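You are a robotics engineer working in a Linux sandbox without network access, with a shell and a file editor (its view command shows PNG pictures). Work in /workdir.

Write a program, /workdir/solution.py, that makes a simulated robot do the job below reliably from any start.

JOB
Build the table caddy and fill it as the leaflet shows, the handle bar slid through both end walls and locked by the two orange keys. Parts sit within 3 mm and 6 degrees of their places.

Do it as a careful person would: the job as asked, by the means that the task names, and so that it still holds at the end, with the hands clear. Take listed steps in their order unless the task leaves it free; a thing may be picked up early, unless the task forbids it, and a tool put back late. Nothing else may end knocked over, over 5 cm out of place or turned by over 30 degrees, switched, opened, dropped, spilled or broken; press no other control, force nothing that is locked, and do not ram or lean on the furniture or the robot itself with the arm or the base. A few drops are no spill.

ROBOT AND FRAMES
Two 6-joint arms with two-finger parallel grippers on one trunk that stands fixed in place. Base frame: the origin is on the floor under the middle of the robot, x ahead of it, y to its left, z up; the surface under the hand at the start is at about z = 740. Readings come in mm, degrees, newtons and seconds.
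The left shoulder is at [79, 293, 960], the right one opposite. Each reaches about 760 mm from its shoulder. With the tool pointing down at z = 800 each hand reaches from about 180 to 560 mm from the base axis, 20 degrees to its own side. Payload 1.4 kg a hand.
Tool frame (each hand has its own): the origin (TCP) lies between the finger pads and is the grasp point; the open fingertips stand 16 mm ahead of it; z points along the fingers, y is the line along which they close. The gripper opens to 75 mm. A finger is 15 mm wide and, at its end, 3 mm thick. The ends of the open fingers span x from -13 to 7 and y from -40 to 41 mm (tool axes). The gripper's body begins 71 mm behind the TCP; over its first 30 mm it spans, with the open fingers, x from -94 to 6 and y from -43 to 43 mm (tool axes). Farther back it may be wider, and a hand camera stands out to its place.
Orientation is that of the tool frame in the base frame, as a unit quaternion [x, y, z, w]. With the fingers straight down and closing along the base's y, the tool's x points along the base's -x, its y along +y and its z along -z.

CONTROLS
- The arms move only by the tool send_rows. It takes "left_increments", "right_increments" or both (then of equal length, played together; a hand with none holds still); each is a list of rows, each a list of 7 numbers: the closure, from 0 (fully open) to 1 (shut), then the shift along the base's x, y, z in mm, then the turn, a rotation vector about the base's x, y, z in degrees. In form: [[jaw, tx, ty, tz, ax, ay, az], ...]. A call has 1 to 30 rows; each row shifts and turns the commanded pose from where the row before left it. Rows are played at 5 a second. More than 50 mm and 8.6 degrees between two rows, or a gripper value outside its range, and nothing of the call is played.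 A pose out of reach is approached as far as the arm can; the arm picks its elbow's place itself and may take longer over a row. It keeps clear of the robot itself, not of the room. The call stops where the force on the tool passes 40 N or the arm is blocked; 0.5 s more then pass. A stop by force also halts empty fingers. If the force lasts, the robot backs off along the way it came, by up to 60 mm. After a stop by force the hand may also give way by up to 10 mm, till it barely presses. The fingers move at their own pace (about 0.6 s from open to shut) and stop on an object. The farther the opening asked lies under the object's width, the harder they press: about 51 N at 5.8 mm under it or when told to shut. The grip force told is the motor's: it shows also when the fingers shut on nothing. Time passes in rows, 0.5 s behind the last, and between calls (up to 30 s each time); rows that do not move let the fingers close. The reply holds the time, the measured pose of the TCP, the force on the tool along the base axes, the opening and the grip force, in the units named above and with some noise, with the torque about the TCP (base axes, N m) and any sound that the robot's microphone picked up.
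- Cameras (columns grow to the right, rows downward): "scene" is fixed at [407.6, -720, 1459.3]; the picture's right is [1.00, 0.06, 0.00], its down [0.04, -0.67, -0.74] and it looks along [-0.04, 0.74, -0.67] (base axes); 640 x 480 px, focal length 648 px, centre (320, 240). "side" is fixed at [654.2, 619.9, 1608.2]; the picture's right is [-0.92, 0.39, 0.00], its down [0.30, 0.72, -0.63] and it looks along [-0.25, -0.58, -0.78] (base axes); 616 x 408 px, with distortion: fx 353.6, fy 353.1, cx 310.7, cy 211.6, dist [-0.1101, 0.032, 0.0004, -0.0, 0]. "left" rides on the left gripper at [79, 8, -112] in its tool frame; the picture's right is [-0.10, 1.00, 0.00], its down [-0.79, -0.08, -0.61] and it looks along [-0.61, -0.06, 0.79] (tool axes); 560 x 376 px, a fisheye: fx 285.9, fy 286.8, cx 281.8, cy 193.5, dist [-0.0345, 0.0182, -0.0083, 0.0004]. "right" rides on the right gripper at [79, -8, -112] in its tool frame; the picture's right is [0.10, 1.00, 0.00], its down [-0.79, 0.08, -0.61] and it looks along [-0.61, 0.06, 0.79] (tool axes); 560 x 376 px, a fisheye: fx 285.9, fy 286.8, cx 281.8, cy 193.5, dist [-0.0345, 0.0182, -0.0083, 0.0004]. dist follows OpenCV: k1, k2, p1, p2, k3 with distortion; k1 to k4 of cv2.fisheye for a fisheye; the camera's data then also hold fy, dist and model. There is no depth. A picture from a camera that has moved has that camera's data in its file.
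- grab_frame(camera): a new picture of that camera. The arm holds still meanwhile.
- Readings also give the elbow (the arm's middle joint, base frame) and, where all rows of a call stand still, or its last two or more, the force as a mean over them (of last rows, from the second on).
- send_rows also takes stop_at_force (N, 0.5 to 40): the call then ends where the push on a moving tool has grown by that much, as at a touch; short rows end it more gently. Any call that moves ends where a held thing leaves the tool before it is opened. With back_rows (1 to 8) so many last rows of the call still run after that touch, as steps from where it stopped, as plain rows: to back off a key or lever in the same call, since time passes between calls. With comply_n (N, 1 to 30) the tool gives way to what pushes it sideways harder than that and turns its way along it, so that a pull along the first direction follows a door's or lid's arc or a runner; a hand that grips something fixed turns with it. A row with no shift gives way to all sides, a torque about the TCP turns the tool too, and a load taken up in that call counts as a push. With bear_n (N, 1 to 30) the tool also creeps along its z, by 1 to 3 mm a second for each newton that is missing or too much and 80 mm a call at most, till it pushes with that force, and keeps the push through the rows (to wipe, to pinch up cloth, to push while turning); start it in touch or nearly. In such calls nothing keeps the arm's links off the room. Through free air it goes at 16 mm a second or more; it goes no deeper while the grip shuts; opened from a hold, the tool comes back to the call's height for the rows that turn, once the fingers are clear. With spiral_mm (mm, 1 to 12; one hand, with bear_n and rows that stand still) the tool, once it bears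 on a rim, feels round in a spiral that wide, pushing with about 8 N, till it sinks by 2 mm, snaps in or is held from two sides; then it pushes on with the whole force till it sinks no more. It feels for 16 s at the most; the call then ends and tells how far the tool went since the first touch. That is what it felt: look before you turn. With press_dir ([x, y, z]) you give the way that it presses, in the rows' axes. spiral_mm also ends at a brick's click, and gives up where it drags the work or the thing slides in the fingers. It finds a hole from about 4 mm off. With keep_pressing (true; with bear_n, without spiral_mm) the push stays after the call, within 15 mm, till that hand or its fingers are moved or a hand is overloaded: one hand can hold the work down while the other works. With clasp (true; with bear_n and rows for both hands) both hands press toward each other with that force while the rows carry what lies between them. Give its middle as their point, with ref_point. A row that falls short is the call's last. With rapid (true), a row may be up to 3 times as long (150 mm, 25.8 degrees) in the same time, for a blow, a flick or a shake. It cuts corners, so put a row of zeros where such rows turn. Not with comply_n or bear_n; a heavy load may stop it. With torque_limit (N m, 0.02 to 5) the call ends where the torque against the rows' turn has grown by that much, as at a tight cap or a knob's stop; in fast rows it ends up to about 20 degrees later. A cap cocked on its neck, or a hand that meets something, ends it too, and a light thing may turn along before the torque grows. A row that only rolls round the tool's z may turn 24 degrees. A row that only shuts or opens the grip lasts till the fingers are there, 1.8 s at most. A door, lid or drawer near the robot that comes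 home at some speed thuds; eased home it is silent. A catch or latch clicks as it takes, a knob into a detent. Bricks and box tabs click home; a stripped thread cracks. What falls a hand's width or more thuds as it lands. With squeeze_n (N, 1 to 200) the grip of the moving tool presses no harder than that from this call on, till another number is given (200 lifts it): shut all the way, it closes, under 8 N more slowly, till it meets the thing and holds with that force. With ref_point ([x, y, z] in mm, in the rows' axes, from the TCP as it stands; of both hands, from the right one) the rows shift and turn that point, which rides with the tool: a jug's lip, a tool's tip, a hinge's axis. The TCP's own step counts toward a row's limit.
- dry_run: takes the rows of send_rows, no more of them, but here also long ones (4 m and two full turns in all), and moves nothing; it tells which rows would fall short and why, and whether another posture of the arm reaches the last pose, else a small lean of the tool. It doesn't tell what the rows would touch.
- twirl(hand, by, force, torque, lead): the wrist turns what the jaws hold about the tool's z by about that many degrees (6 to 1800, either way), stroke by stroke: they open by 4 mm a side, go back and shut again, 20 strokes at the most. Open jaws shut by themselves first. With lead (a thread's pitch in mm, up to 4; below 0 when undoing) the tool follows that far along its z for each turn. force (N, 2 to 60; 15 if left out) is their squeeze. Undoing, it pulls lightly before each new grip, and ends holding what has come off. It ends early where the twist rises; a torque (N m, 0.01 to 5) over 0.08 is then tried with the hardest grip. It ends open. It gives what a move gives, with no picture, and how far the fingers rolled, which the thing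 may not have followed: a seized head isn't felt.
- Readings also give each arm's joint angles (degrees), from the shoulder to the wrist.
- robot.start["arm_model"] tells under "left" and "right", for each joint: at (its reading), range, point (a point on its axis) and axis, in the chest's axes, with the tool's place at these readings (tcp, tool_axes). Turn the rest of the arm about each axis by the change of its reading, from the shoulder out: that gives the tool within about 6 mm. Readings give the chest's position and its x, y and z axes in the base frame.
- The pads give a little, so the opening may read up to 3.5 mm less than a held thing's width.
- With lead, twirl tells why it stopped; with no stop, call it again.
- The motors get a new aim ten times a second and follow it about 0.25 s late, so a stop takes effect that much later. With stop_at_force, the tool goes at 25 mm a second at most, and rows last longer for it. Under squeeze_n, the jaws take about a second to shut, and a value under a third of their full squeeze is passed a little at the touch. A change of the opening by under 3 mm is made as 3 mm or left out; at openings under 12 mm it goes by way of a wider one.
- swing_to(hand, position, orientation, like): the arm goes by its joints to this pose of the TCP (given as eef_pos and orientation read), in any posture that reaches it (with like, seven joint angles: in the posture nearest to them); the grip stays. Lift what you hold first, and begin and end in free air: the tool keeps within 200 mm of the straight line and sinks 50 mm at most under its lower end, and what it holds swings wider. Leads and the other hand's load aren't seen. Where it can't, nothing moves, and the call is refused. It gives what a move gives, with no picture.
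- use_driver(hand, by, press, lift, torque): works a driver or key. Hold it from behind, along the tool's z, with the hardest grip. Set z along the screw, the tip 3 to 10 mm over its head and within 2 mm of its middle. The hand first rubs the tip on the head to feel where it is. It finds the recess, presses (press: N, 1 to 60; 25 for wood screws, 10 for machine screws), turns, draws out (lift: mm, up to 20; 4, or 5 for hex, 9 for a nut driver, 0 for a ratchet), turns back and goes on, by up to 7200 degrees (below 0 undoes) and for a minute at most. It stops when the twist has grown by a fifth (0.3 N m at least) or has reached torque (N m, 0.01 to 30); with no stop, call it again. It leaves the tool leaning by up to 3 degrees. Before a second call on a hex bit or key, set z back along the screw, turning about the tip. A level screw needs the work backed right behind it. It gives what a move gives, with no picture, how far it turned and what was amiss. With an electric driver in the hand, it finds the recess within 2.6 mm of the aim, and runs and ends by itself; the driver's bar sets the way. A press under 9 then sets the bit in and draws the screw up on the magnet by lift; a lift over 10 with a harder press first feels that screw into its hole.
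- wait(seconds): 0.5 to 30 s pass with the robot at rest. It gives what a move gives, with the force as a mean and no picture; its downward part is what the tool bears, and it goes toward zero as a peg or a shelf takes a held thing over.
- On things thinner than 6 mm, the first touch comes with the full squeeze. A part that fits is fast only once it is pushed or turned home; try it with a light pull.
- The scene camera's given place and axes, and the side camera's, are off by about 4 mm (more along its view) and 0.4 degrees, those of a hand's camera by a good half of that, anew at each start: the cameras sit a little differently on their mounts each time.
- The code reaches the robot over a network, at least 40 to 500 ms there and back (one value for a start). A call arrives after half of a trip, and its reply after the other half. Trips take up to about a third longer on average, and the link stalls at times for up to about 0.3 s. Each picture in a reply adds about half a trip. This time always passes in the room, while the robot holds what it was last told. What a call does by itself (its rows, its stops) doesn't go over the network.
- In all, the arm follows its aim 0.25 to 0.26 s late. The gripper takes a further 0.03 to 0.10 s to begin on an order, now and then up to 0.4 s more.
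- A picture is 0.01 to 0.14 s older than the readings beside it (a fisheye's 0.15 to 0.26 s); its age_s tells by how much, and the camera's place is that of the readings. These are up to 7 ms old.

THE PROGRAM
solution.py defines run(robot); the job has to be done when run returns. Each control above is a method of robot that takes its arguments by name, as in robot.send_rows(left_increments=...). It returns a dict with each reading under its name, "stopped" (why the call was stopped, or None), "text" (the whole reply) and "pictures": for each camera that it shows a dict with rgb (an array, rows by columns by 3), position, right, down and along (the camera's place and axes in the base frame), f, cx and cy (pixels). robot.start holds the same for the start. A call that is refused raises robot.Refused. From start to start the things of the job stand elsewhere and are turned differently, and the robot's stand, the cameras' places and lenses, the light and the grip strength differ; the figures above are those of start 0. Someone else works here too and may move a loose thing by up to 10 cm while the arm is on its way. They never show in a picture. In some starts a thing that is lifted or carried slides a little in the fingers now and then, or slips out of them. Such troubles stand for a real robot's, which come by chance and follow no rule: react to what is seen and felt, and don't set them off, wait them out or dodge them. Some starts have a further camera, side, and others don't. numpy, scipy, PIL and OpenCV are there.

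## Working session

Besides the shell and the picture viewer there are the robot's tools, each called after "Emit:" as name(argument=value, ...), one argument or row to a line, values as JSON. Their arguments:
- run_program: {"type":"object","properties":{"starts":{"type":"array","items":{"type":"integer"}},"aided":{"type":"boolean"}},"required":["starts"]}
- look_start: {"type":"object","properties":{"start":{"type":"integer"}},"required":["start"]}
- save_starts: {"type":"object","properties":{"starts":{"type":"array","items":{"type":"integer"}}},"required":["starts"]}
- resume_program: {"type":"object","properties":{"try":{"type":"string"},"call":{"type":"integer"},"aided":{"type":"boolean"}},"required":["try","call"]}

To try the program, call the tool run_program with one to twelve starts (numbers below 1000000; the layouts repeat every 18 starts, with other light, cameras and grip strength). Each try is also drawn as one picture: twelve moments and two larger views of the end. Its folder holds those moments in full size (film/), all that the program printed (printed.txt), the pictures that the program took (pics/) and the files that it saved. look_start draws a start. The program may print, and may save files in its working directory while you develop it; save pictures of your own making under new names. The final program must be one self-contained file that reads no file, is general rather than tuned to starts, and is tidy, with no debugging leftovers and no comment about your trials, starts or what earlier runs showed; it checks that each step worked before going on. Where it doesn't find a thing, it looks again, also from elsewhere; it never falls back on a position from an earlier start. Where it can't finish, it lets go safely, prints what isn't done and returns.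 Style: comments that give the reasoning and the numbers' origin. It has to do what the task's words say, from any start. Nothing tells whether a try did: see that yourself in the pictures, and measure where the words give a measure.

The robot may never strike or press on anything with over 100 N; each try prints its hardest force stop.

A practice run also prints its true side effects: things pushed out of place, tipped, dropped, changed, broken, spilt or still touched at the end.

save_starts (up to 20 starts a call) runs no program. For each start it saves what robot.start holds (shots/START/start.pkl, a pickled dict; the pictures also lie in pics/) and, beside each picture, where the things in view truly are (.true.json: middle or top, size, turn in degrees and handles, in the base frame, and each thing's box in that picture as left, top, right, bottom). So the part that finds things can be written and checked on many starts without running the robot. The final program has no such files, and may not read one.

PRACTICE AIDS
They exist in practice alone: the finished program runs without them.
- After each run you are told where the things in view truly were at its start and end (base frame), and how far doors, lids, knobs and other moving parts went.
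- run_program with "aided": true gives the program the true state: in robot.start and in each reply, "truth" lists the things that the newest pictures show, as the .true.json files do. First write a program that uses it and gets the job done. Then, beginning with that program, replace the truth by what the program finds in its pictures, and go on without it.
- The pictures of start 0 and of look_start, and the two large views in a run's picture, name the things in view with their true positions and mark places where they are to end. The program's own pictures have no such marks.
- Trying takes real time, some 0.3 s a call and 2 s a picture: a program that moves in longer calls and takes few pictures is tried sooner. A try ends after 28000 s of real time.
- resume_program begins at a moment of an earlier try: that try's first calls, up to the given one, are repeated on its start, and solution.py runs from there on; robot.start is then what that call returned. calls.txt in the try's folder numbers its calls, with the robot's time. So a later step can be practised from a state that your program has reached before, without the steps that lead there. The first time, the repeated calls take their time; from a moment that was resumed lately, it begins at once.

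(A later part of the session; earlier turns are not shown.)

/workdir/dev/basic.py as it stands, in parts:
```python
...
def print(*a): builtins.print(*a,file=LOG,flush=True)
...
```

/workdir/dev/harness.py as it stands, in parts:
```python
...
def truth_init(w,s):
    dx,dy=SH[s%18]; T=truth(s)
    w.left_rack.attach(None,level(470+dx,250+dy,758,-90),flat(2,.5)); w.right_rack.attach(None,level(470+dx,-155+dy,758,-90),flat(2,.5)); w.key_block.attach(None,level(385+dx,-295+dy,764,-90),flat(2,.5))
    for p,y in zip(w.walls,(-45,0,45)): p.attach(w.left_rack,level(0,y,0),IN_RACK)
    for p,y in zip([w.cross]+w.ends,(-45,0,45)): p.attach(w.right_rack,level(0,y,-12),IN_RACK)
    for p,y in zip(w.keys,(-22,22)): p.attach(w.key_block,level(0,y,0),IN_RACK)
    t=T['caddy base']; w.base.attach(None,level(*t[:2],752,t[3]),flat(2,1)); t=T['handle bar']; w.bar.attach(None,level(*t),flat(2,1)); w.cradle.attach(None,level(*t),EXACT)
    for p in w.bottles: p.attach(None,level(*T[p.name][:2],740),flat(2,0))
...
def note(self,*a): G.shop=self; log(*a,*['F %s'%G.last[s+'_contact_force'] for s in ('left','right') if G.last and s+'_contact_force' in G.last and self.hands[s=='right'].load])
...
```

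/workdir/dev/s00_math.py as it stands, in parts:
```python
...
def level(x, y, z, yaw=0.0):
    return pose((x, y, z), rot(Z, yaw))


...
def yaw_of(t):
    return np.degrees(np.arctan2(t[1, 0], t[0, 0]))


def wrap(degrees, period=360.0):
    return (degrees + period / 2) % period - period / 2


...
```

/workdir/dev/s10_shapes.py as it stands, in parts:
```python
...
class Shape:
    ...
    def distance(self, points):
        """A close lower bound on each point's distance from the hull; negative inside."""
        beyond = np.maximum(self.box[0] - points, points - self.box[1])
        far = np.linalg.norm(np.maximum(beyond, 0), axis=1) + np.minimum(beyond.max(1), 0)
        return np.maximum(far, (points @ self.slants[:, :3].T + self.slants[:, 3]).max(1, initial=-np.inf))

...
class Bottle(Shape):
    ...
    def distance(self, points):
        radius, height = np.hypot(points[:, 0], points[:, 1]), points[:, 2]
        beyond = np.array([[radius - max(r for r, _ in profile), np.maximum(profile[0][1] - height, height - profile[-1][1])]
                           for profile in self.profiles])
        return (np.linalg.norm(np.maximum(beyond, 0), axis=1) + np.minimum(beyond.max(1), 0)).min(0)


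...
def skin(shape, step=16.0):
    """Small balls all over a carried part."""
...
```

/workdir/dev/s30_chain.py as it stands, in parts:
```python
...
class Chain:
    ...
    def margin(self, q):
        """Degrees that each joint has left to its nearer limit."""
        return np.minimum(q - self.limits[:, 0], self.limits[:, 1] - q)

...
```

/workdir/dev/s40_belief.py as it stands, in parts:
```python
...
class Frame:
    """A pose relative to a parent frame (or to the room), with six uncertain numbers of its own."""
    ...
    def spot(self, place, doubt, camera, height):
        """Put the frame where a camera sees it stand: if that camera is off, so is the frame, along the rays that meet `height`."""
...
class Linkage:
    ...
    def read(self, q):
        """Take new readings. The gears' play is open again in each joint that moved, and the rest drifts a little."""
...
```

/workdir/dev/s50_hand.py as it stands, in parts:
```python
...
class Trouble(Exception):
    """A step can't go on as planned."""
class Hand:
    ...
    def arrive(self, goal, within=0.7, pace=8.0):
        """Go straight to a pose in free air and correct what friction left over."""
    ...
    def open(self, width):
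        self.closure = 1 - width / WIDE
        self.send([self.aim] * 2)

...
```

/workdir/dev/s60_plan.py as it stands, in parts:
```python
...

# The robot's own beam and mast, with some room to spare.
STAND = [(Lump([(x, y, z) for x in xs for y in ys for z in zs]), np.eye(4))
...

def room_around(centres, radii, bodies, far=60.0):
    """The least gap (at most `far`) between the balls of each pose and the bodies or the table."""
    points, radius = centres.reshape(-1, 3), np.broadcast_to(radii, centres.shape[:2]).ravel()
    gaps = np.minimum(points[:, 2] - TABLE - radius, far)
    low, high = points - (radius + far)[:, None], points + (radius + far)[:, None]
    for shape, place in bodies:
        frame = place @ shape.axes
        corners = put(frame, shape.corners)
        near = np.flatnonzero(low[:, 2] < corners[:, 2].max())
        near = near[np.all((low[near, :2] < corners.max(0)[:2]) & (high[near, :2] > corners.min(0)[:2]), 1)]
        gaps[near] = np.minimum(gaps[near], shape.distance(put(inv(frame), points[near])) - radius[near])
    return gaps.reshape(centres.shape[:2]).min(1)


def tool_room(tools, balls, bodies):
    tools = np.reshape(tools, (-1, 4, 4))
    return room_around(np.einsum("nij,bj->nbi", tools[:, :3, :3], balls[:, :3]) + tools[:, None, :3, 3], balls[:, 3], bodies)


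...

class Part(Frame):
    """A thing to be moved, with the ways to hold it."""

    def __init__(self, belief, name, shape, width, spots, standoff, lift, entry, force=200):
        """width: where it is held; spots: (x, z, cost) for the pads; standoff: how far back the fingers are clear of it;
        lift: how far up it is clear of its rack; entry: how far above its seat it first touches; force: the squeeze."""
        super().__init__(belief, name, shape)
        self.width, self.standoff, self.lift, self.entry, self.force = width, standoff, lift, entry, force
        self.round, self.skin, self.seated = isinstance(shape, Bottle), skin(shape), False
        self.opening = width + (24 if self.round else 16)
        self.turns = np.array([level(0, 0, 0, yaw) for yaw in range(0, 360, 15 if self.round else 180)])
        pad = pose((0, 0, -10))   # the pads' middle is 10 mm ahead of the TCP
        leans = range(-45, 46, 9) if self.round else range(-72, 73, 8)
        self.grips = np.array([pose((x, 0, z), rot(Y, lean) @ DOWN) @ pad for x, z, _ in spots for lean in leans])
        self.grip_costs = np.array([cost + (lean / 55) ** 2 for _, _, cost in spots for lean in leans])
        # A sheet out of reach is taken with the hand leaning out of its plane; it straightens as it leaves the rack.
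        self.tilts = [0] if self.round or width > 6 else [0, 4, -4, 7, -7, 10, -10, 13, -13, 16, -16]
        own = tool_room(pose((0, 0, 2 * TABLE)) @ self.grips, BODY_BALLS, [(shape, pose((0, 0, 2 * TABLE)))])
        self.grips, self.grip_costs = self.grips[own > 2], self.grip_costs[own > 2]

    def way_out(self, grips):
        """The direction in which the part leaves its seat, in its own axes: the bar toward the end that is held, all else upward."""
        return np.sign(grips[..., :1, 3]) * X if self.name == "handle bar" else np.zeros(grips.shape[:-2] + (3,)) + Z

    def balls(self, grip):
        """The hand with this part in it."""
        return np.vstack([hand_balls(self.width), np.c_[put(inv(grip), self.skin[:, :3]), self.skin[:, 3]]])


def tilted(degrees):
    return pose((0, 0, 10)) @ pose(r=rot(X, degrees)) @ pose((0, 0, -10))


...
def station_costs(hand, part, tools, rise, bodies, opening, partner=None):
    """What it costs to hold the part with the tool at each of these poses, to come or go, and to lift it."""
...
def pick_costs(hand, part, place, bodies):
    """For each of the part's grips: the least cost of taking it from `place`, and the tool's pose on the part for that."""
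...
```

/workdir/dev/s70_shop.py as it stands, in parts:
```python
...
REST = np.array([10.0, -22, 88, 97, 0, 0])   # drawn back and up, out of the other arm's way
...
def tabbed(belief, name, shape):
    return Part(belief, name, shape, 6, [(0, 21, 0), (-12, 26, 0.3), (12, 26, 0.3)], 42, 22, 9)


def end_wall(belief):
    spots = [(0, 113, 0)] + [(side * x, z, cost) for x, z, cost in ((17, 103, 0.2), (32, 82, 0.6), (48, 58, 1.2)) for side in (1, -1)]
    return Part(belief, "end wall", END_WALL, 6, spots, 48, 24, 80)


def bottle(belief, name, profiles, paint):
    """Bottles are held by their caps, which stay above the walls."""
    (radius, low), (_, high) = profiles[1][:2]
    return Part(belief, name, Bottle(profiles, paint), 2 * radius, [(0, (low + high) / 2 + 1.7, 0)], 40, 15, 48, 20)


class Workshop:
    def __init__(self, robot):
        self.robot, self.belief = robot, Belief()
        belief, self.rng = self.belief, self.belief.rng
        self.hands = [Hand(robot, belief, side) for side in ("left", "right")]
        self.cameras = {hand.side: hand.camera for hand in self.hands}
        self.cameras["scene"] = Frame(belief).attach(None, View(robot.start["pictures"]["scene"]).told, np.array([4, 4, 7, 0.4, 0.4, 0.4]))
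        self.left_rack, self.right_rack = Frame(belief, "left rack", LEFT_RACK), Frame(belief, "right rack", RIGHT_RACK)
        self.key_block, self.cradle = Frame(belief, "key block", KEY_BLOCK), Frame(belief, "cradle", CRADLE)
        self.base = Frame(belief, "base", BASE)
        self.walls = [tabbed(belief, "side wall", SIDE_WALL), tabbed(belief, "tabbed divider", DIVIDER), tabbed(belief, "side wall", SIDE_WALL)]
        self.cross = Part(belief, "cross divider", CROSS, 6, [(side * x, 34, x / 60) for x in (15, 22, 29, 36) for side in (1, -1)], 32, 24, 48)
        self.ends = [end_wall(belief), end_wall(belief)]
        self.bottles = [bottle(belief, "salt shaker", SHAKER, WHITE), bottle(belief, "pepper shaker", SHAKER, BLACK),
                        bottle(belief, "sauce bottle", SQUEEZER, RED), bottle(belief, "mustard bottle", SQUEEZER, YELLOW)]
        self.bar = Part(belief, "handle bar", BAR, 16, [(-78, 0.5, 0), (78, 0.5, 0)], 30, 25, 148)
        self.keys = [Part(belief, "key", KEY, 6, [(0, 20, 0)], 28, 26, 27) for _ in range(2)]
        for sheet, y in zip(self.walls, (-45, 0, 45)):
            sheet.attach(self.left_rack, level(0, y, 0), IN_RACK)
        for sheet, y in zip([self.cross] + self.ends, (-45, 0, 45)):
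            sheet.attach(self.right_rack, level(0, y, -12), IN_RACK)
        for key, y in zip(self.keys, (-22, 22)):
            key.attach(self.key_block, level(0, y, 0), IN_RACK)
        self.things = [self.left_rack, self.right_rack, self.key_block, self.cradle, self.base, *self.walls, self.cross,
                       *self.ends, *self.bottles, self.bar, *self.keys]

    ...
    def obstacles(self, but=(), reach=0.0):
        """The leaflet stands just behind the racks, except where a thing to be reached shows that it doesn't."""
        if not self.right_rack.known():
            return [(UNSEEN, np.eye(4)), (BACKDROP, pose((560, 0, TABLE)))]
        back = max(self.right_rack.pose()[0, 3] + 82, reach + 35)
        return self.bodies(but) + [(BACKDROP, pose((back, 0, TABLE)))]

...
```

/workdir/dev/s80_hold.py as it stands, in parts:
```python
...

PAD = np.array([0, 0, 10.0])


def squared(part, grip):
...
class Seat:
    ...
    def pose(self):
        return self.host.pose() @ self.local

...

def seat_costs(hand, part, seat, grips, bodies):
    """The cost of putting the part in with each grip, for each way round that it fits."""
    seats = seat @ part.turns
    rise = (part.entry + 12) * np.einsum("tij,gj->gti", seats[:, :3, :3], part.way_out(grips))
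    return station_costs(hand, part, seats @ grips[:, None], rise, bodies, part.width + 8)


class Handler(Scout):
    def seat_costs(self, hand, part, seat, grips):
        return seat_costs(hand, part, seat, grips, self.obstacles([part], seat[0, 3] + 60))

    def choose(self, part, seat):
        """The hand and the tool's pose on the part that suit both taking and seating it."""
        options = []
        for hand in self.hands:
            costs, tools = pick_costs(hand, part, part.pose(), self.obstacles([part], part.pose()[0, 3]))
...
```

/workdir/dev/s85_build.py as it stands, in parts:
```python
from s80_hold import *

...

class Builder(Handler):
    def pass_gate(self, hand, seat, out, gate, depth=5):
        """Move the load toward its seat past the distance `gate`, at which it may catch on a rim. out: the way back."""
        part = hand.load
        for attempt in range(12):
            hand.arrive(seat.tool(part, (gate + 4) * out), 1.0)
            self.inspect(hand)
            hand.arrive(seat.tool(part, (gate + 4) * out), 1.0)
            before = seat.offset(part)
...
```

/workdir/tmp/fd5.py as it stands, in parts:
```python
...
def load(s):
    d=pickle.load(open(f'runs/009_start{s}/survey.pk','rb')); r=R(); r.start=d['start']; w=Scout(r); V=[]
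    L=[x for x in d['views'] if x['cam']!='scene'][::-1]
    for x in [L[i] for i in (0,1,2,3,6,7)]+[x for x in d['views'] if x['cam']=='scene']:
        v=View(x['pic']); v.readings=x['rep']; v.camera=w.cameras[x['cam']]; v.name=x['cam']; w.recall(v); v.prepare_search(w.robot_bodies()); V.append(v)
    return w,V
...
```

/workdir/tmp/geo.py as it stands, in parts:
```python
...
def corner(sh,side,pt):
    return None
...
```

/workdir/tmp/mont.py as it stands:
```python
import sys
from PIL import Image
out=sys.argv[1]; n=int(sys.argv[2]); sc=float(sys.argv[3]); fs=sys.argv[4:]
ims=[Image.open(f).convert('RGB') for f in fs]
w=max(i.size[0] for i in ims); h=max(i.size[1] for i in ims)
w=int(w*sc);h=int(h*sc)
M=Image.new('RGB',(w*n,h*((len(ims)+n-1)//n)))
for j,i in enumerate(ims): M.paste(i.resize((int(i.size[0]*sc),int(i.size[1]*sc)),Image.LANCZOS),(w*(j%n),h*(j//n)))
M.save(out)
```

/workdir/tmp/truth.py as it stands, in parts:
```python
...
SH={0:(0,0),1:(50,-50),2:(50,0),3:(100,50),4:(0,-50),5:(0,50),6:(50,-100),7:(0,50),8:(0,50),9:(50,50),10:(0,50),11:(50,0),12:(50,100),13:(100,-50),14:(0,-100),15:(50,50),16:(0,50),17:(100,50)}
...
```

```bash
cd /workdir; grep -v "  look" runs/023_start4/log.txt | cut -c1-200 | tail -70
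```

```text
[311 0s] end wall right [  2.76  -0.   122.61] [-0.28  0.   -0.96]
[334 613s] gate 48 [ 0.24 -1.45 51.61 -0.31 -0.13  0.24] [-0.91 -0.28 42.89  0.13  0.08  0.22] F [0.4, 0.4, 0.1]
[340 622s] gate 26 [ 0.34 -0.71 29.53 -0.09 -0.11  0.1 ] [ 0.37 -0.18 20.56 -0.09 -0.11  0.05] F [0.3, 0.0, 0.0]
[345 628s] home [ 0.42 -0.11 -0.03 -0.06 -0.05  0.03]
[348 635s] CHECKPOINT 348 end
[348 635s] handle bar right [-72.7    0.     8.98] [-0.53  0.   -0.85]
[375 685s] gate 148 [-151.57   -0.3     0.74   -0.08    0.1    -0.23] [-145.07   -0.86    1.31   -0.23    0.21    0.04] F [4.4, 3.8, 0.1]
[379 689s]    seen [-145.28   -1.2     1.31   -0.06    0.27    0.05]
[384 695s] slid 135 [-135.41   -0.98    0.87   -0.16    0.45    0.01] [332.39   9.02]
[389 702s] slid 105 [-106.53   -0.63    0.97    0.05    0.34   -0.06] [332.31   9.06]
[394 710s] slid 75 [-78.14  -1.92   3.76  -0.82   1.01  -0.25] [332.62   9.3 ]
[399 717s] slid 48 [-50.14  -0.26   0.45  -0.56   0.24   0.03] [331.88   9.25]
[414 742s] gate 36 [-39.83  -0.24   0.54  -0.09  -0.12  -0.04] [-33.92  -0.36  -0.12  -0.09   0.05  -0.09] F [3.6, 1.8, 0.9]
[418 746s]    seen [-34.6   -0.32   0.3   -0.32  -0.09  -0.05]
[427 758s] gate 36 [-40.58  -0.73  -0.09  -0.03   0.05  -0.04] [-32.08   0.3   -0.2    0.16   0.27  -0.16] F [3.1, 2.9, -0.2]
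[431 761s]    seen [-33.09   0.3    0.05  -0.01   0.11  -0.15]
[436 767s] slid 22 [-22.42   0.14  -0.08   0.14   0.13   0.04] [332.47   9.21]
[441 774s] slid 4 [-3.88  0.11 -0.1   0.08  0.23  0.12] [332.6    9.32]
[444 780s] CHECKPOINT 444 bar
[444 780s] caddy base [339   8 746] y180.0 t0; handle bar [343   8 877] y179.0 t0;
[444 780s] key right [-2.76  0.   29.61] [ 0.28  0.   -0.96]
[469 828s] gate 17 [ 0.39  0.   20.17  0.15  0.15  0.  ] [-0.51 -0.32 14.38  0.09  0.09 -0.08] F [2.9, 1.6, 1.0]
[474 834s] home [ 0.9  -0.01  0.25 -0.15 -0.08 -0.05]
[474 834s] spare 5.078358223393039
[479 840s] pushed [-0.01 -0.02  0.3  -0.13 -0.23  0.1 ] [  1.35  -0.3  125.02]
[482 847s] CHECKPOINT 482 key
[482 847s] handle bar [340   8 877] y179.0 t0; orange key [402   7 886] y89.0 t0; orange key [ 407 -345  770] y-90.0 t0;
[482 847s] key right [-1.39  0.   29.9 ] [ 0.14  0.   -0.99]
[511 901s] gate 17 [-1.27 -0.03 24.34 -0.39 -0.09 -0.29] [-3.14  0.16 18.34 -0.28  0.27 -0.01] F [-1.4, -0.3, 30.5]
[515 905s]    seen [-0.15 -0.77 24.8  -1.15 -0.6   0.11]
[526 921s] gate 17 [-1.64 -0.36 22.63 -0.12  0.16 -0.03] [-2.02  0.23 18.89 -0.16  0.1  -0.01] F [0.4, -0.1, 39.5]
[530 925s]    seen [ 0.13 -0.94 25.12 -0.85 -0.82  0.1 ]
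[541 941s] STOPPED stopped in row 4 (right hand): the force on the tool passed its limit at 44 N (the readings are from after the stop); the commanded pose is now the measured one
[541 941s] gate 17 [-0.34  0.17 22.11  0.03  0.11 -0.  ] [ 1.46 -1.04 28.31 -0.77 -1.03  0.01] F [-1.4, -1.3, 15.4]
[545 945s]    seen [-0.21 -0.61 26.82 -0.62 -0.48 -0.18]
[546 948s] STOPPED stopped in row 2 (right hand): the force on the tool passed its limit at 42 N (the readings are from after the stop); the commanded pose is now the measured one
[546 948s] Traceback (most recent call last):
  File "/workdir/dev/harness.py", line 54, in run
    try: body(Proxy(robot))
         ~~~~^^^^^^^^^^^^^^
  File "solution.py", line 13, in run
    w.fit_key(w.keys[1],-side); checkpoint(w,'key'); log(true('bar','key'))
    ~~~~~~~~~^^^^^^^^^^^^^^^^^
  File "/workdir/dev/s85_build.py", line 116, in fit_key
    self.pass_gate(hand, seat, out, 17)
    ~~~~~~~~~~~~~~^^^^^^^^^^^^^^^^^^^^^
  File "/workdir/dev/s85_build.py", line 26, in pass_gate
    hand.arrive(seat.tool(part, (gate + 4) * out), 1.0)
    ~~~~~~~~~~~^^^^^^^^^^^^^^^^^^^^^^^^^^^^^^^^^^^^^^^^
  File "/workdir/dev/s50_hand.py", line 107, in arrive
    raise Trouble(f"the {self.side} hand ran into something")
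s50_hand.Trouble: the right hand ran into something

[546 948s] CHECKPOINT 546 failure
[546 948s] real 663 s
```

```bash
cd /workdir; export OMP_NUM_THREADS=1
sed -n '/handle bar right/,/CHECKPOINT 444/p' runs/023_start4/log.txt | cut -c1-210 | sed -n 8,22p; cd runs/023_start4/ov; ls | tr '\n' ' '; python ../../../tmp/mont.py ../../../tmp/a.png 3 0.58 377.png 392.png 394.png 412.png 467.png 513.png 2>&1 | tail -1
```

```text
[375 685s] gate 148 [-151.57   -0.3     0.74   -0.08    0.1    -0.23] [-145.07   -0.86    1.31   -0.23    0.21    0.04] F [4.4, 3.8, 0.1]
[377 687s]   look l leftra:100 rightr:98 keyblo:100 base:98 sidewa:65 tabbed:75 sidewa:56 crossd:69 endwal:75 endwal:89 saltsh:100 pepper:46 sauceb:94 mustar:74 handle:70
[379 689s]   look r leftra:100 rightr:100 handle:91
[379 689s]    seen [-145.28   -1.2     1.31   -0.06    0.27    0.05]
[382 693s]   look l leftra:100 rightr:98 keyblo:100 base:98 sidewa:62 tabbed:62 sidewa:54 crossd:69 endwal:77 endwal:89 saltsh:100 pepper:46 sauceb:89 mustar:74 handle:68
[384 695s]   look r leftra:100 rightr:100 handle:91
[384 695s] slid 135 [-135.41   -0.98    0.87   -0.16    0.45    0.01] [332.39   9.02]
[387 700s]   look l leftra:100 rightr:98 keyblo:100 base:98 sidewa:60 tabbed:62 sidewa:57 crossd:76 endwal:73 endwal:89 saltsh:90 pepper:38 sauceb:97 mustar:80 handle:84
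[389 702s]   look r leftra:100 rightr:100 handle:93
[389 702s] slid 105 [-106.53   -0.63    0.97    0.05    0.34   -0.06] [332.31   9.06]
[392 708s]   look l leftra:100 rightr:97 keyblo:100 base:97 sidewa:68 tabbed:68 sidewa:54 crossd:71 endwal:63 endwal:88 saltsh:100 pepper:45 sauceb:97 mustar:74 handle:90
[394 710s]   look r leftra:100 rightr:100 handle:89 endwal:26
[394 710s] slid 75 [-78.14  -1.92   3.76  -0.82   1.01  -0.25] [332.62   9.3 ]
[397 715s]   look l leftra:100 rightr:98 keyblo:100 base:98 sidewa:68 tabbed:62 sidewa:54 crossd:76 endwal:75 endwal:89 saltsh:60 pepper:45 sauceb:86 mustar:80 handle:86
[399 717s]   look r leftra:100 rightr:98 handle:87 endwal:98
315.png 319.png 326.png 328.png 331.png 333.png 337.png 339.png 343.png 345.png 352.png 356.png 365.png 367.png 372.png 374.png 377.png 379.png 382.png 384.png 387.png 389.png 392.png 394.png 397.png 399.png 402.png 404.png 409.png 411.png 416.png 418.png 421.png 423.png 429.png 431.png 434.png 436.png 439.png 441.png 448.png 452.png 460.png 462.png 465.png 467.png 472.png 474.png 477.png 479.png 487.png 490.png 498.png 500.png 505.png 507.png 513.png 515.png 520.png 522.png 528.png 530.png 535.png 537.png 543.png 545.png FileNotFoundError: [Errno 2] No such file or directory: '412.png'
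```

```bash
cd /workdir/runs/023_start4/ov; python ../../../tmp/mont.py ../../../tmp/a.png 3 0.58 377.png 392.png 394.png 416.png 465.png 513.png
```

```text
(no output)
```

View /workdir/tmp/a.png

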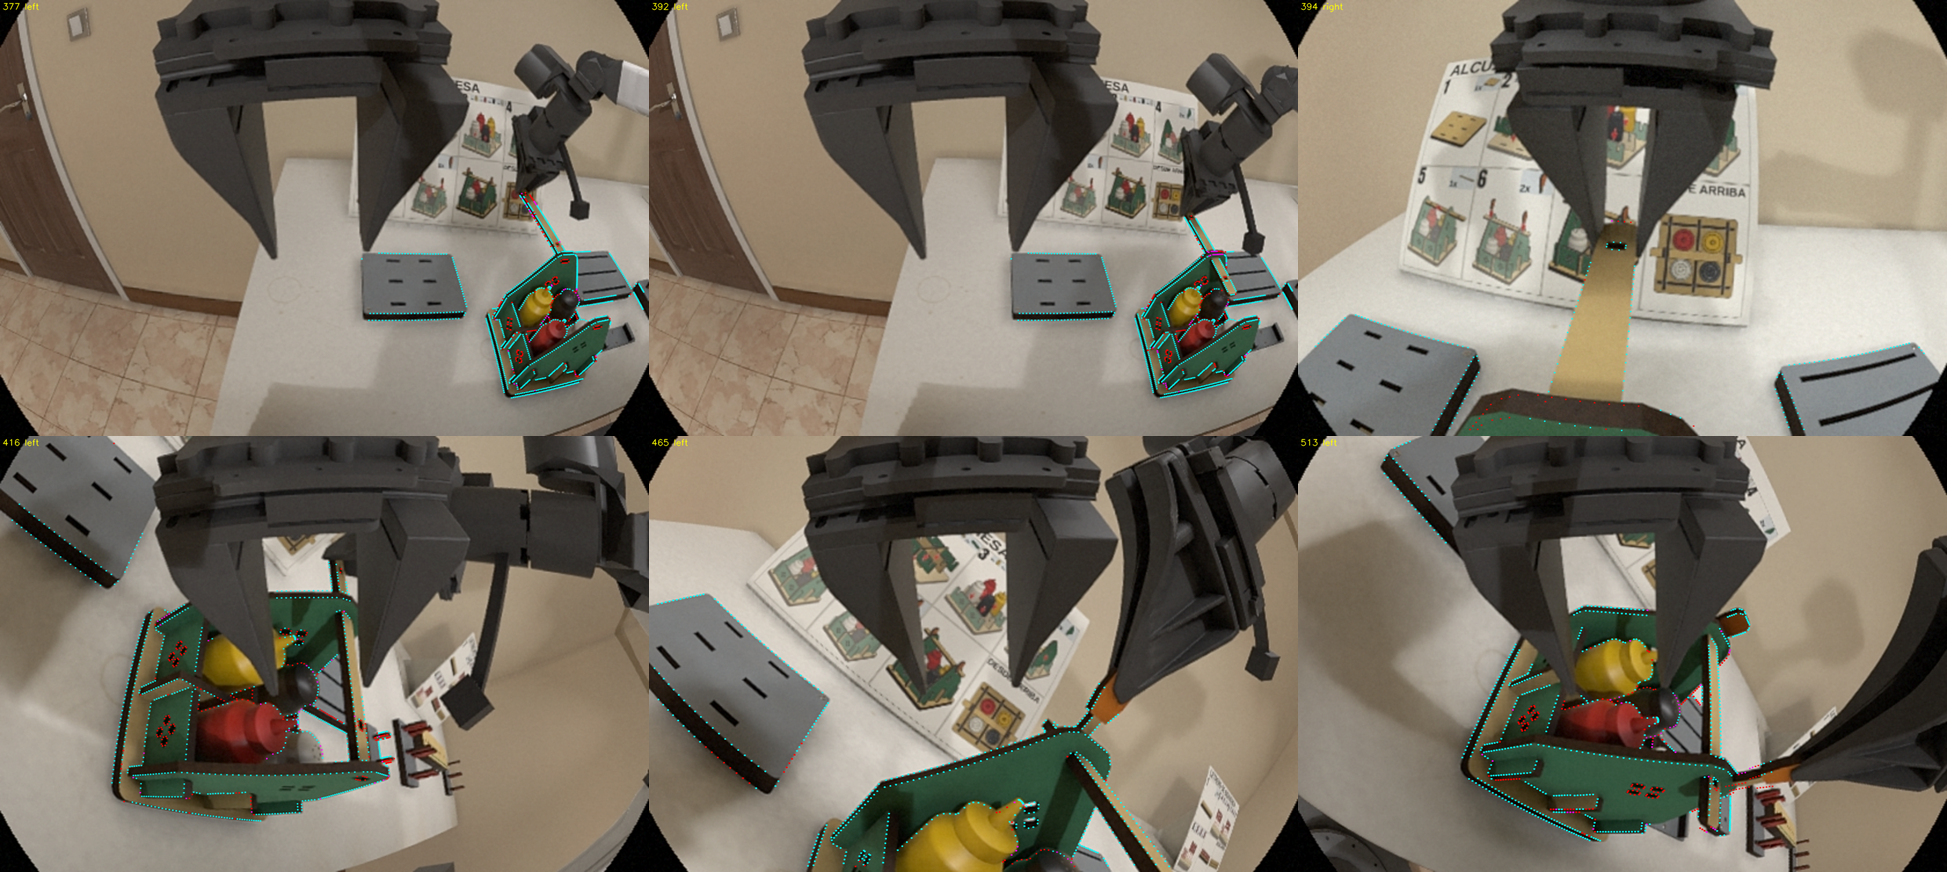

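```bash
cd /workdir; export OMP_NUM_THREADS=1; python - <<'E'
s=open('dev/s60_plan.py').read()
s=s.replace('''def room_around(centres, radii, bodies, far=60.0):''','''def room_around(centres, radii, bodies, floor=TABLE, far=60.0):''').replace("points[:, 2] - TABLE - radius, far)","points[:, 2] - floor - radius, far)")
s=s.replace('''def tool_room(tools, balls, bodies):
    tools = np.reshape(tools, (-1, 4, 4))
    return room_around(np.einsum("nij,bj->nbi", tools[:, :3, :3], balls[:, :3]) + tools[:, None, :3, 3], balls[:, 3], bodies)
''','''def room_at(places, balls, bodies):
    """The least gap between the bodies and a set of balls that is put at each of these poses."""
    places = np.reshape(places, (-1, 4, 4))
    return room_around(np.einsum("nij,bj->nbi", places[:, :3, :3], balls[:, :3]) + places[:, None, :3, 3], balls[:, 3], bodies, -np.inf)
''')
a=s.index('class Part(Frame)'); b=s.index('    def way_out')
s=s[:a]+'''class Part(Frame):
    """A thing to be moved, with the ways to hold it."""

    def __init__(self, belief, name, shape, width, spots, standoff, lift, entry, leans=range(-72, 73, 8), force=200):
        """width: where it is held; spots: (x, y, z, cost) for the pads; standoff: how far back the fingers are clear of it;
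        lift: how far up it is clear of its rack; entry: how far from its seat it is clear of the caddy; force: the squeeze."""
        super().__init__(belief, name, shape)
        self.width, self.standoff, self.lift, self.entry, self.force = width, standoff, lift, entry, force
        self.round, self.skin = isinstance(shape, Bottle), skin(shape)
        self.opening = width + (24 if self.round else 16)
        self.turns = np.array([level(0, 0, 0, yaw) for yaw in range(0, 360, 15 if self.round else 180)])
        self.grips = np.array([pose(spot[:3], rot(Y, lean) @ DOWN) @ pose(-PAD) for spot in spots for lean in leans])
        self.grip_costs = np.array([spot[3] + (lean / 55) ** 2 for spot in spots for lean in leans])
        clear = room_at(self.grips, BODY_BALLS, [(shape, np.eye(4))]) > 2
        self.grips, self.grip_costs = self.grips[clear], self.grip_costs[clear]
        # A sheet out of reach is taken with the hand leaning out of its plane; it straightens as it leaves the rack.
        self.tilts = [0] if width > 6 else [0, 4, -4, 7, -7, 10, -10, 13, -13, 16, -16]

'''+s[b:]
s=s.replace("    return pose((0, 0, 10)) @ pose(r=rot(X, degrees)) @ pose((0, 0, -10))","    return pose(PAD, rot(X, degrees)) @ pose(-PAD)")
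s=s.replace("# The robot's own beam","PAD = np.array([0, 0, 10.0])   # the pads' middle in tool axes\n# The robot's own beam")
s+='''

def seat_costs(hand, part, seat, grips, bodies):
    """The cost of putting the part in (at one or many poses) with each grip, for each way round that it fits."""
    seats = seat[..., None, None, :, :] @ part.turns
    rise = (part.entry + 12) * (seats[..., :3, :3] @ part.way_out(grips)[:, None, :, None])[..., 0]
    return station_costs(hand, part, seats @ grips[:, None], rise, bodies, part.width + 8)
'''
open('dev/s60_plan.py','w').write(s)

s=open('dev/s80_hold.py').read()
a=s.index('def seat_costs(hand, part, seat, grips, bodies)'); b=s.index('class Handler')
s=s[:a]+s[b:]
s=s.replace("PAD = np.array([0, 0, 10.0])\n\n","")
open('dev/s80_hold.py','w').write(s)

s=open('dev/s70_shop.py').read()
s=s.replace("[(0, 21, 0), (-12, 26, 0.3), (12, 26, 0.3)]","[(0, 0, 21, 0), (-12, 0, 26, 0.3), (12, 0, 26, 0.3)]")
s=s.replace("[(0, 113, 0)] + [(side * x, z, cost)","[(0, 0, 113, 0)] + [(side * x, 0, z, cost)")
s=s.replace("[(0, (low + high) / 2 + 1.7, 0)], 40, 15, 48, 20)","[(0, 0, (low + high) / 2 + 1.7, 0)], 40, 15, 48, range(-45, 46, 9), 20)")
s=s.replace("[(side * x, 34, x / 60)","[(side * x, 0, 34, x / 60)").replace("[(-78, 0.5, 0), (78, 0.5, 0)]","[(-78, 0, 0.5, 0), (78, 0, 0.5, 0)]").replace("[(0, 20, 0)], 28","[(0, 0, 20, 0)], 28")
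s=s.replace('''        self.base = Frame(belief, "base", BASE)
''','''        # The base is pinched between its edge and an outer slot, in which one fingertip then stands 6 mm deep.
        self.base = Part(belief, "base", BASE, 75 - PITCH - 3.15, [(x - 2, 68.7, -0.5, 0) for x in (-28, 28)], 25, 0, 0, (8, 0, -10, -20, -30))
''')
open('dev/s70_shop.py','w').write(s)
E
cat > dev/s82_site.py <<'E'
from s80_hold import *

# ---------------------------------------------------------------- a place to work


def levels(spots):
    """The base's poses on the table for rows of x, y and yaw."""
    return np.array([level(x, y, TABLE + 12, yaw) for x, y, yaw in spots])


class Planner(Handler):
    def steps(self):
        """The parts in the leaflet's order, each with its seat in the base's axes."""
        return (list(zip(self.walls, (level(0, y, 0) for y in (-PITCH, 0, PITCH)))) + [(self.cross, level(0, 0, 0, 90))]
                + list(zip(self.bottles, (level(x, y, 0) for y in (-28, 28) for x in (-28, 28))))
                + list(zip(self.ends, (level(x, 0, 0, 90) for x in (PITCH, -PITCH)))) + [(self.bar, level(0, 0, BAR_Z))]
                + list(zip(self.keys, (level(x, 0, BAR_Z + 3, 90) for x in (KEY_X, -KEY_X)))))

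    def pick_options(self):
        """For each part, as things will stand at its turn: (hand, grips, their costs) for the best ways to take it."""
        options, gone = {}, [self.base]
        for part, _ in self.steps():
            gone.append(part)
            options[part] = []
            for hand in self.hands:
                costs = pick_costs(hand, part, part.pose(), self.obstacles(gone, part.pose()[0, 3]))[0]
                best = np.argsort(costs)[:min(16, np.isfinite(costs).sum())]
                if len(best):
                    options[part].append((hand, part.grips[best], costs[best]))
            if not options[part]:
                raise Trouble(f"no way to take the {part.name}")
        return options

    def site_costs(self, sites, options):
        """The arms' strain over the whole job with the base at each of these poses; collisions aren't looked at."""
        total = np.zeros(len(sites))
        for part, seat in self.steps()[::-1]:
            if not part.round:
                fit = np.isfinite(total)
                total[fit] += np.min([(seat_costs(hand, part, sites[fit] @ seat, grips, None).min(2) + costs).min(1, initial=np.inf)
                                      for hand, grips, costs in options[part]], 0)
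        return total

    def job_cost(self, site, options, parked):
        """The same for one pose, with all that will be in the way at each step."""
        total, built, gone = 0, [(BASE, site)], [self.base] + parked
        for part, seat in self.steps():
            gone.append(part)
            bodies = self.obstacles(gone, site[0, 3] + 100) + built
            total += min((seat_costs(hand, part, site @ seat, grips, bodies).min(1) + costs).min() for hand, grips, costs in options[part])
            built.append((part.shape, site @ seat))
            if not np.isfinite(total):
                break
        return total

    def base_room(self, sites, bodies):
        """The gap between the base at these poses and the bodies or the table's edge, over which it may jut by a corner."""
        return np.minimum(room_at(sites, self.base.skin, bodies), sites[:, 0, 3] - self.front - 66)

    def in_the_way(self, sites, margin):
        """For each bottle and pose of the base, whether they are closer than the margin."""
        return np.array([BASE.distance(np.einsum("nji,nj->ni", sites[:, :3, :3], part.pose()[:3, 3] + 6 * Z - sites[:, :3, 3])) < 21 + margin
                         for part in self.bottles])

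    def good_sites(self):
        """Poses of the base at which the whole job can be done, best first; None stands for where it is."""
        options, here = self.pick_options(), self.base.pose()
        fixed = self.obstacles([self.base] + self.bottles, here[0, 3] + 110)
        spots = np.stack(np.meshgrid(np.arange(0, 200, 18) + max(self.front + 80, 280), np.arange(-160, 220, 18), np.arange(-90, 90, 15)), -1)
        sites = np.concatenate([[here], levels(spots.reshape(-1, 3))])
        room = self.base_room(sites, fixed)
        fit = room > np.r_[5, np.full(len(sites) - 1, 12)]
        moved = (np.arange(len(sites)) > 0)[fit]
        sites, blocked = sites[fit], self.in_the_way(sites[fit], 25) & moved
        # moving the base or a bottle has its own risks
        extra = 1.0 * moved + 1.0 * blocked.sum(0) + moved * np.exp(-room[fit] / 15)
        costs, found = self.site_costs(sites, options) + extra, []
        for i in np.argsort(costs)[:min(40, np.isfinite(costs).sum())]:
            if len(found) < 8 or not moved[i]:
                cost = self.job_cost(sites[i], options, [part for part, hit in zip(self.bottles, blocked[:, i]) if hit]) + extra[i]
                self.note("   site", sites[i, :2, 3], round(yaw_of(sites[i])), round(costs[i], 2), round(cost, 2), blocked[:, i].sum(), "" if moved[i] else "here")
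                found += [(cost, sites[i] if moved[i] else None)] * int(np.isfinite(cost))
        return [site for _, site in sorted(found, key=lambda entry: entry[0])]
E
sed -i 's/from s80_hold import/from s82_site import/; s/class Builder(Handler)/class Builder(Planner)/' dev/s85_build.py
cat > tmp/st.py <<'E'
import sys; sys.path.insert(0,'dev')
from harness import *
class R: pass
def world(s):
    r=R(); r.start=pickle.load(open(f'shots/{s}/start.pkl','rb')); w=Builder(r); truth_init(w,s); w.front=196+SH[s][0]
    for h in w.hands: h.q=REST.copy(); h.arm.read(h.q)
    return w
if __name__=='__main__':
  Workshop.note=lambda self,*a: L.append(a)
  for s in map(int,sys.argv[1:]):
    w=world(s); t0=time.time(); L=[]
    try: S=w.good_sites()
    except Trouble as e: print(s,e); continue
    L.sort(key=lambda a:a[4])
    print(s,'%.0fs'%(time.time()-t0),'from',w.base.pose()[:2,3],round(wrap(yaw_of(w.base.pose()),180)),'n',len(S),len(L),' | '.join(' '.join(str(x) for x in a[1:]) for a in L[:2]+[a for a in L[2:] if a[-1]]),flush=True)
E
(python tmp/st.py 0 1 2 3 4 5 6 7 8 > tmp/o1.txt 2>&1 &  python tmp/st.py 9 10 11 12 13 14 15 16 17 > tmp/o2.txt 2>&1; wait); cat tmp/o1.txt tmp/o2.txt
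```

```text
0 4s from [450.  62.] -43 n 8 11 [406.  56.] -75 5.75 9.77 0  | [450.  62.] 137 5.03 9.81 0 here
1 6s from [362. -34.] -75 n 8 22 [326.  20.] 75 6.45 12.29 0  | [344.  38.] 75 6.58 12.49 0 
2 4s from [353.  31.] -50 n 8 11 [326.  38.] 30 6.22 11.98 0  | [380.  56.] 75 7.24 12.06 0 
3 3s from [480. 111.] -34 n 8 8 [480. 111.] -34 14.69 20.41 0 here | [394. 110.] -60 15.04 20.41 0 
4 5s from [339.   6.] 0 n 8 9 [280.   2.] -45 4.47 8.26 0  | [280.   2.] -60 4.44 8.78 0  | [339.   6.] 180 3.72 inf 0 here
5 4s from [488.  89.] 88 n 8 9 [388.  92.] -60 6.66 10.75 1  | [388.  92.] -45 6.54 10.76 1  | [488.  89.] 88 5.92 inf 0 here
6 6s from [347. -86.] 24 n 8 16 [326. -34.] 60 7.55 14.04 1  | [326. -34.] 75 7.7 14.04 1 
7 4s from [470.  97.] -74 n 8 14 [470.  97.] 106 5.47 10.01 0 here | [280. 110.] 0 6.28 10.38 1 
8 4s from [330.  71.] 79 n 8 14 [280. 110.] 0 5.29 9.51 0  | [280. 128.] -15 5.38 9.54 0 
9 4s from [610. 126.] -4 n 8 16 [362. 110.] -60 7.73 12.23 1  | [326. 110.] -15 7.72 12.32 1 
10 4s from [297. 120.] 24 n 8 8 [297. 120.] 24 4.87 8.98 0 here | [280. 110.] 0 5.28 9.41 0 
11 4s from [536.  42.] 63 n 8 12 [326.  38.] 30 7.2 13.13 1  | [380.  56.] 75 8.24 13.22 1 
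12 4s from [493. 153.] -16 n 8 14 [326. 164.] -15 7.11 11.59 0  | [326. 164.] -30 6.99 11.65 0 
13 7s from [450.  30.] 6 n 8 33 [376.  20.] 75 16.85 22.93 0  | [376.  38.] 75 16.96 23.05 0 
14 4s from [297. 129.] 56 n 8 20 [280. -34.] -45 4.3 9.12 0  | [280. -52.] -45 4.3 9.22 0 
15 3s from [476. 126.] -90 n 9 9 [416. 110.] -45 6.93 11.44 0  | [434.  92.] -45 6.97 11.56 0  | [476. 126.] 90 7.56 12.25 0 here
16 4s from [370.  70.] 6 n 8 15 [280.  92.] 15 5.45 9.56 0  | [370. 110.] -45 5.54 9.87 0 
17 3s from [442.  91.] -60 n 8 8 [376.  92.] -45 15.01 19.73 0  | [394. 110.] -60 15.02 19.73 0 
```

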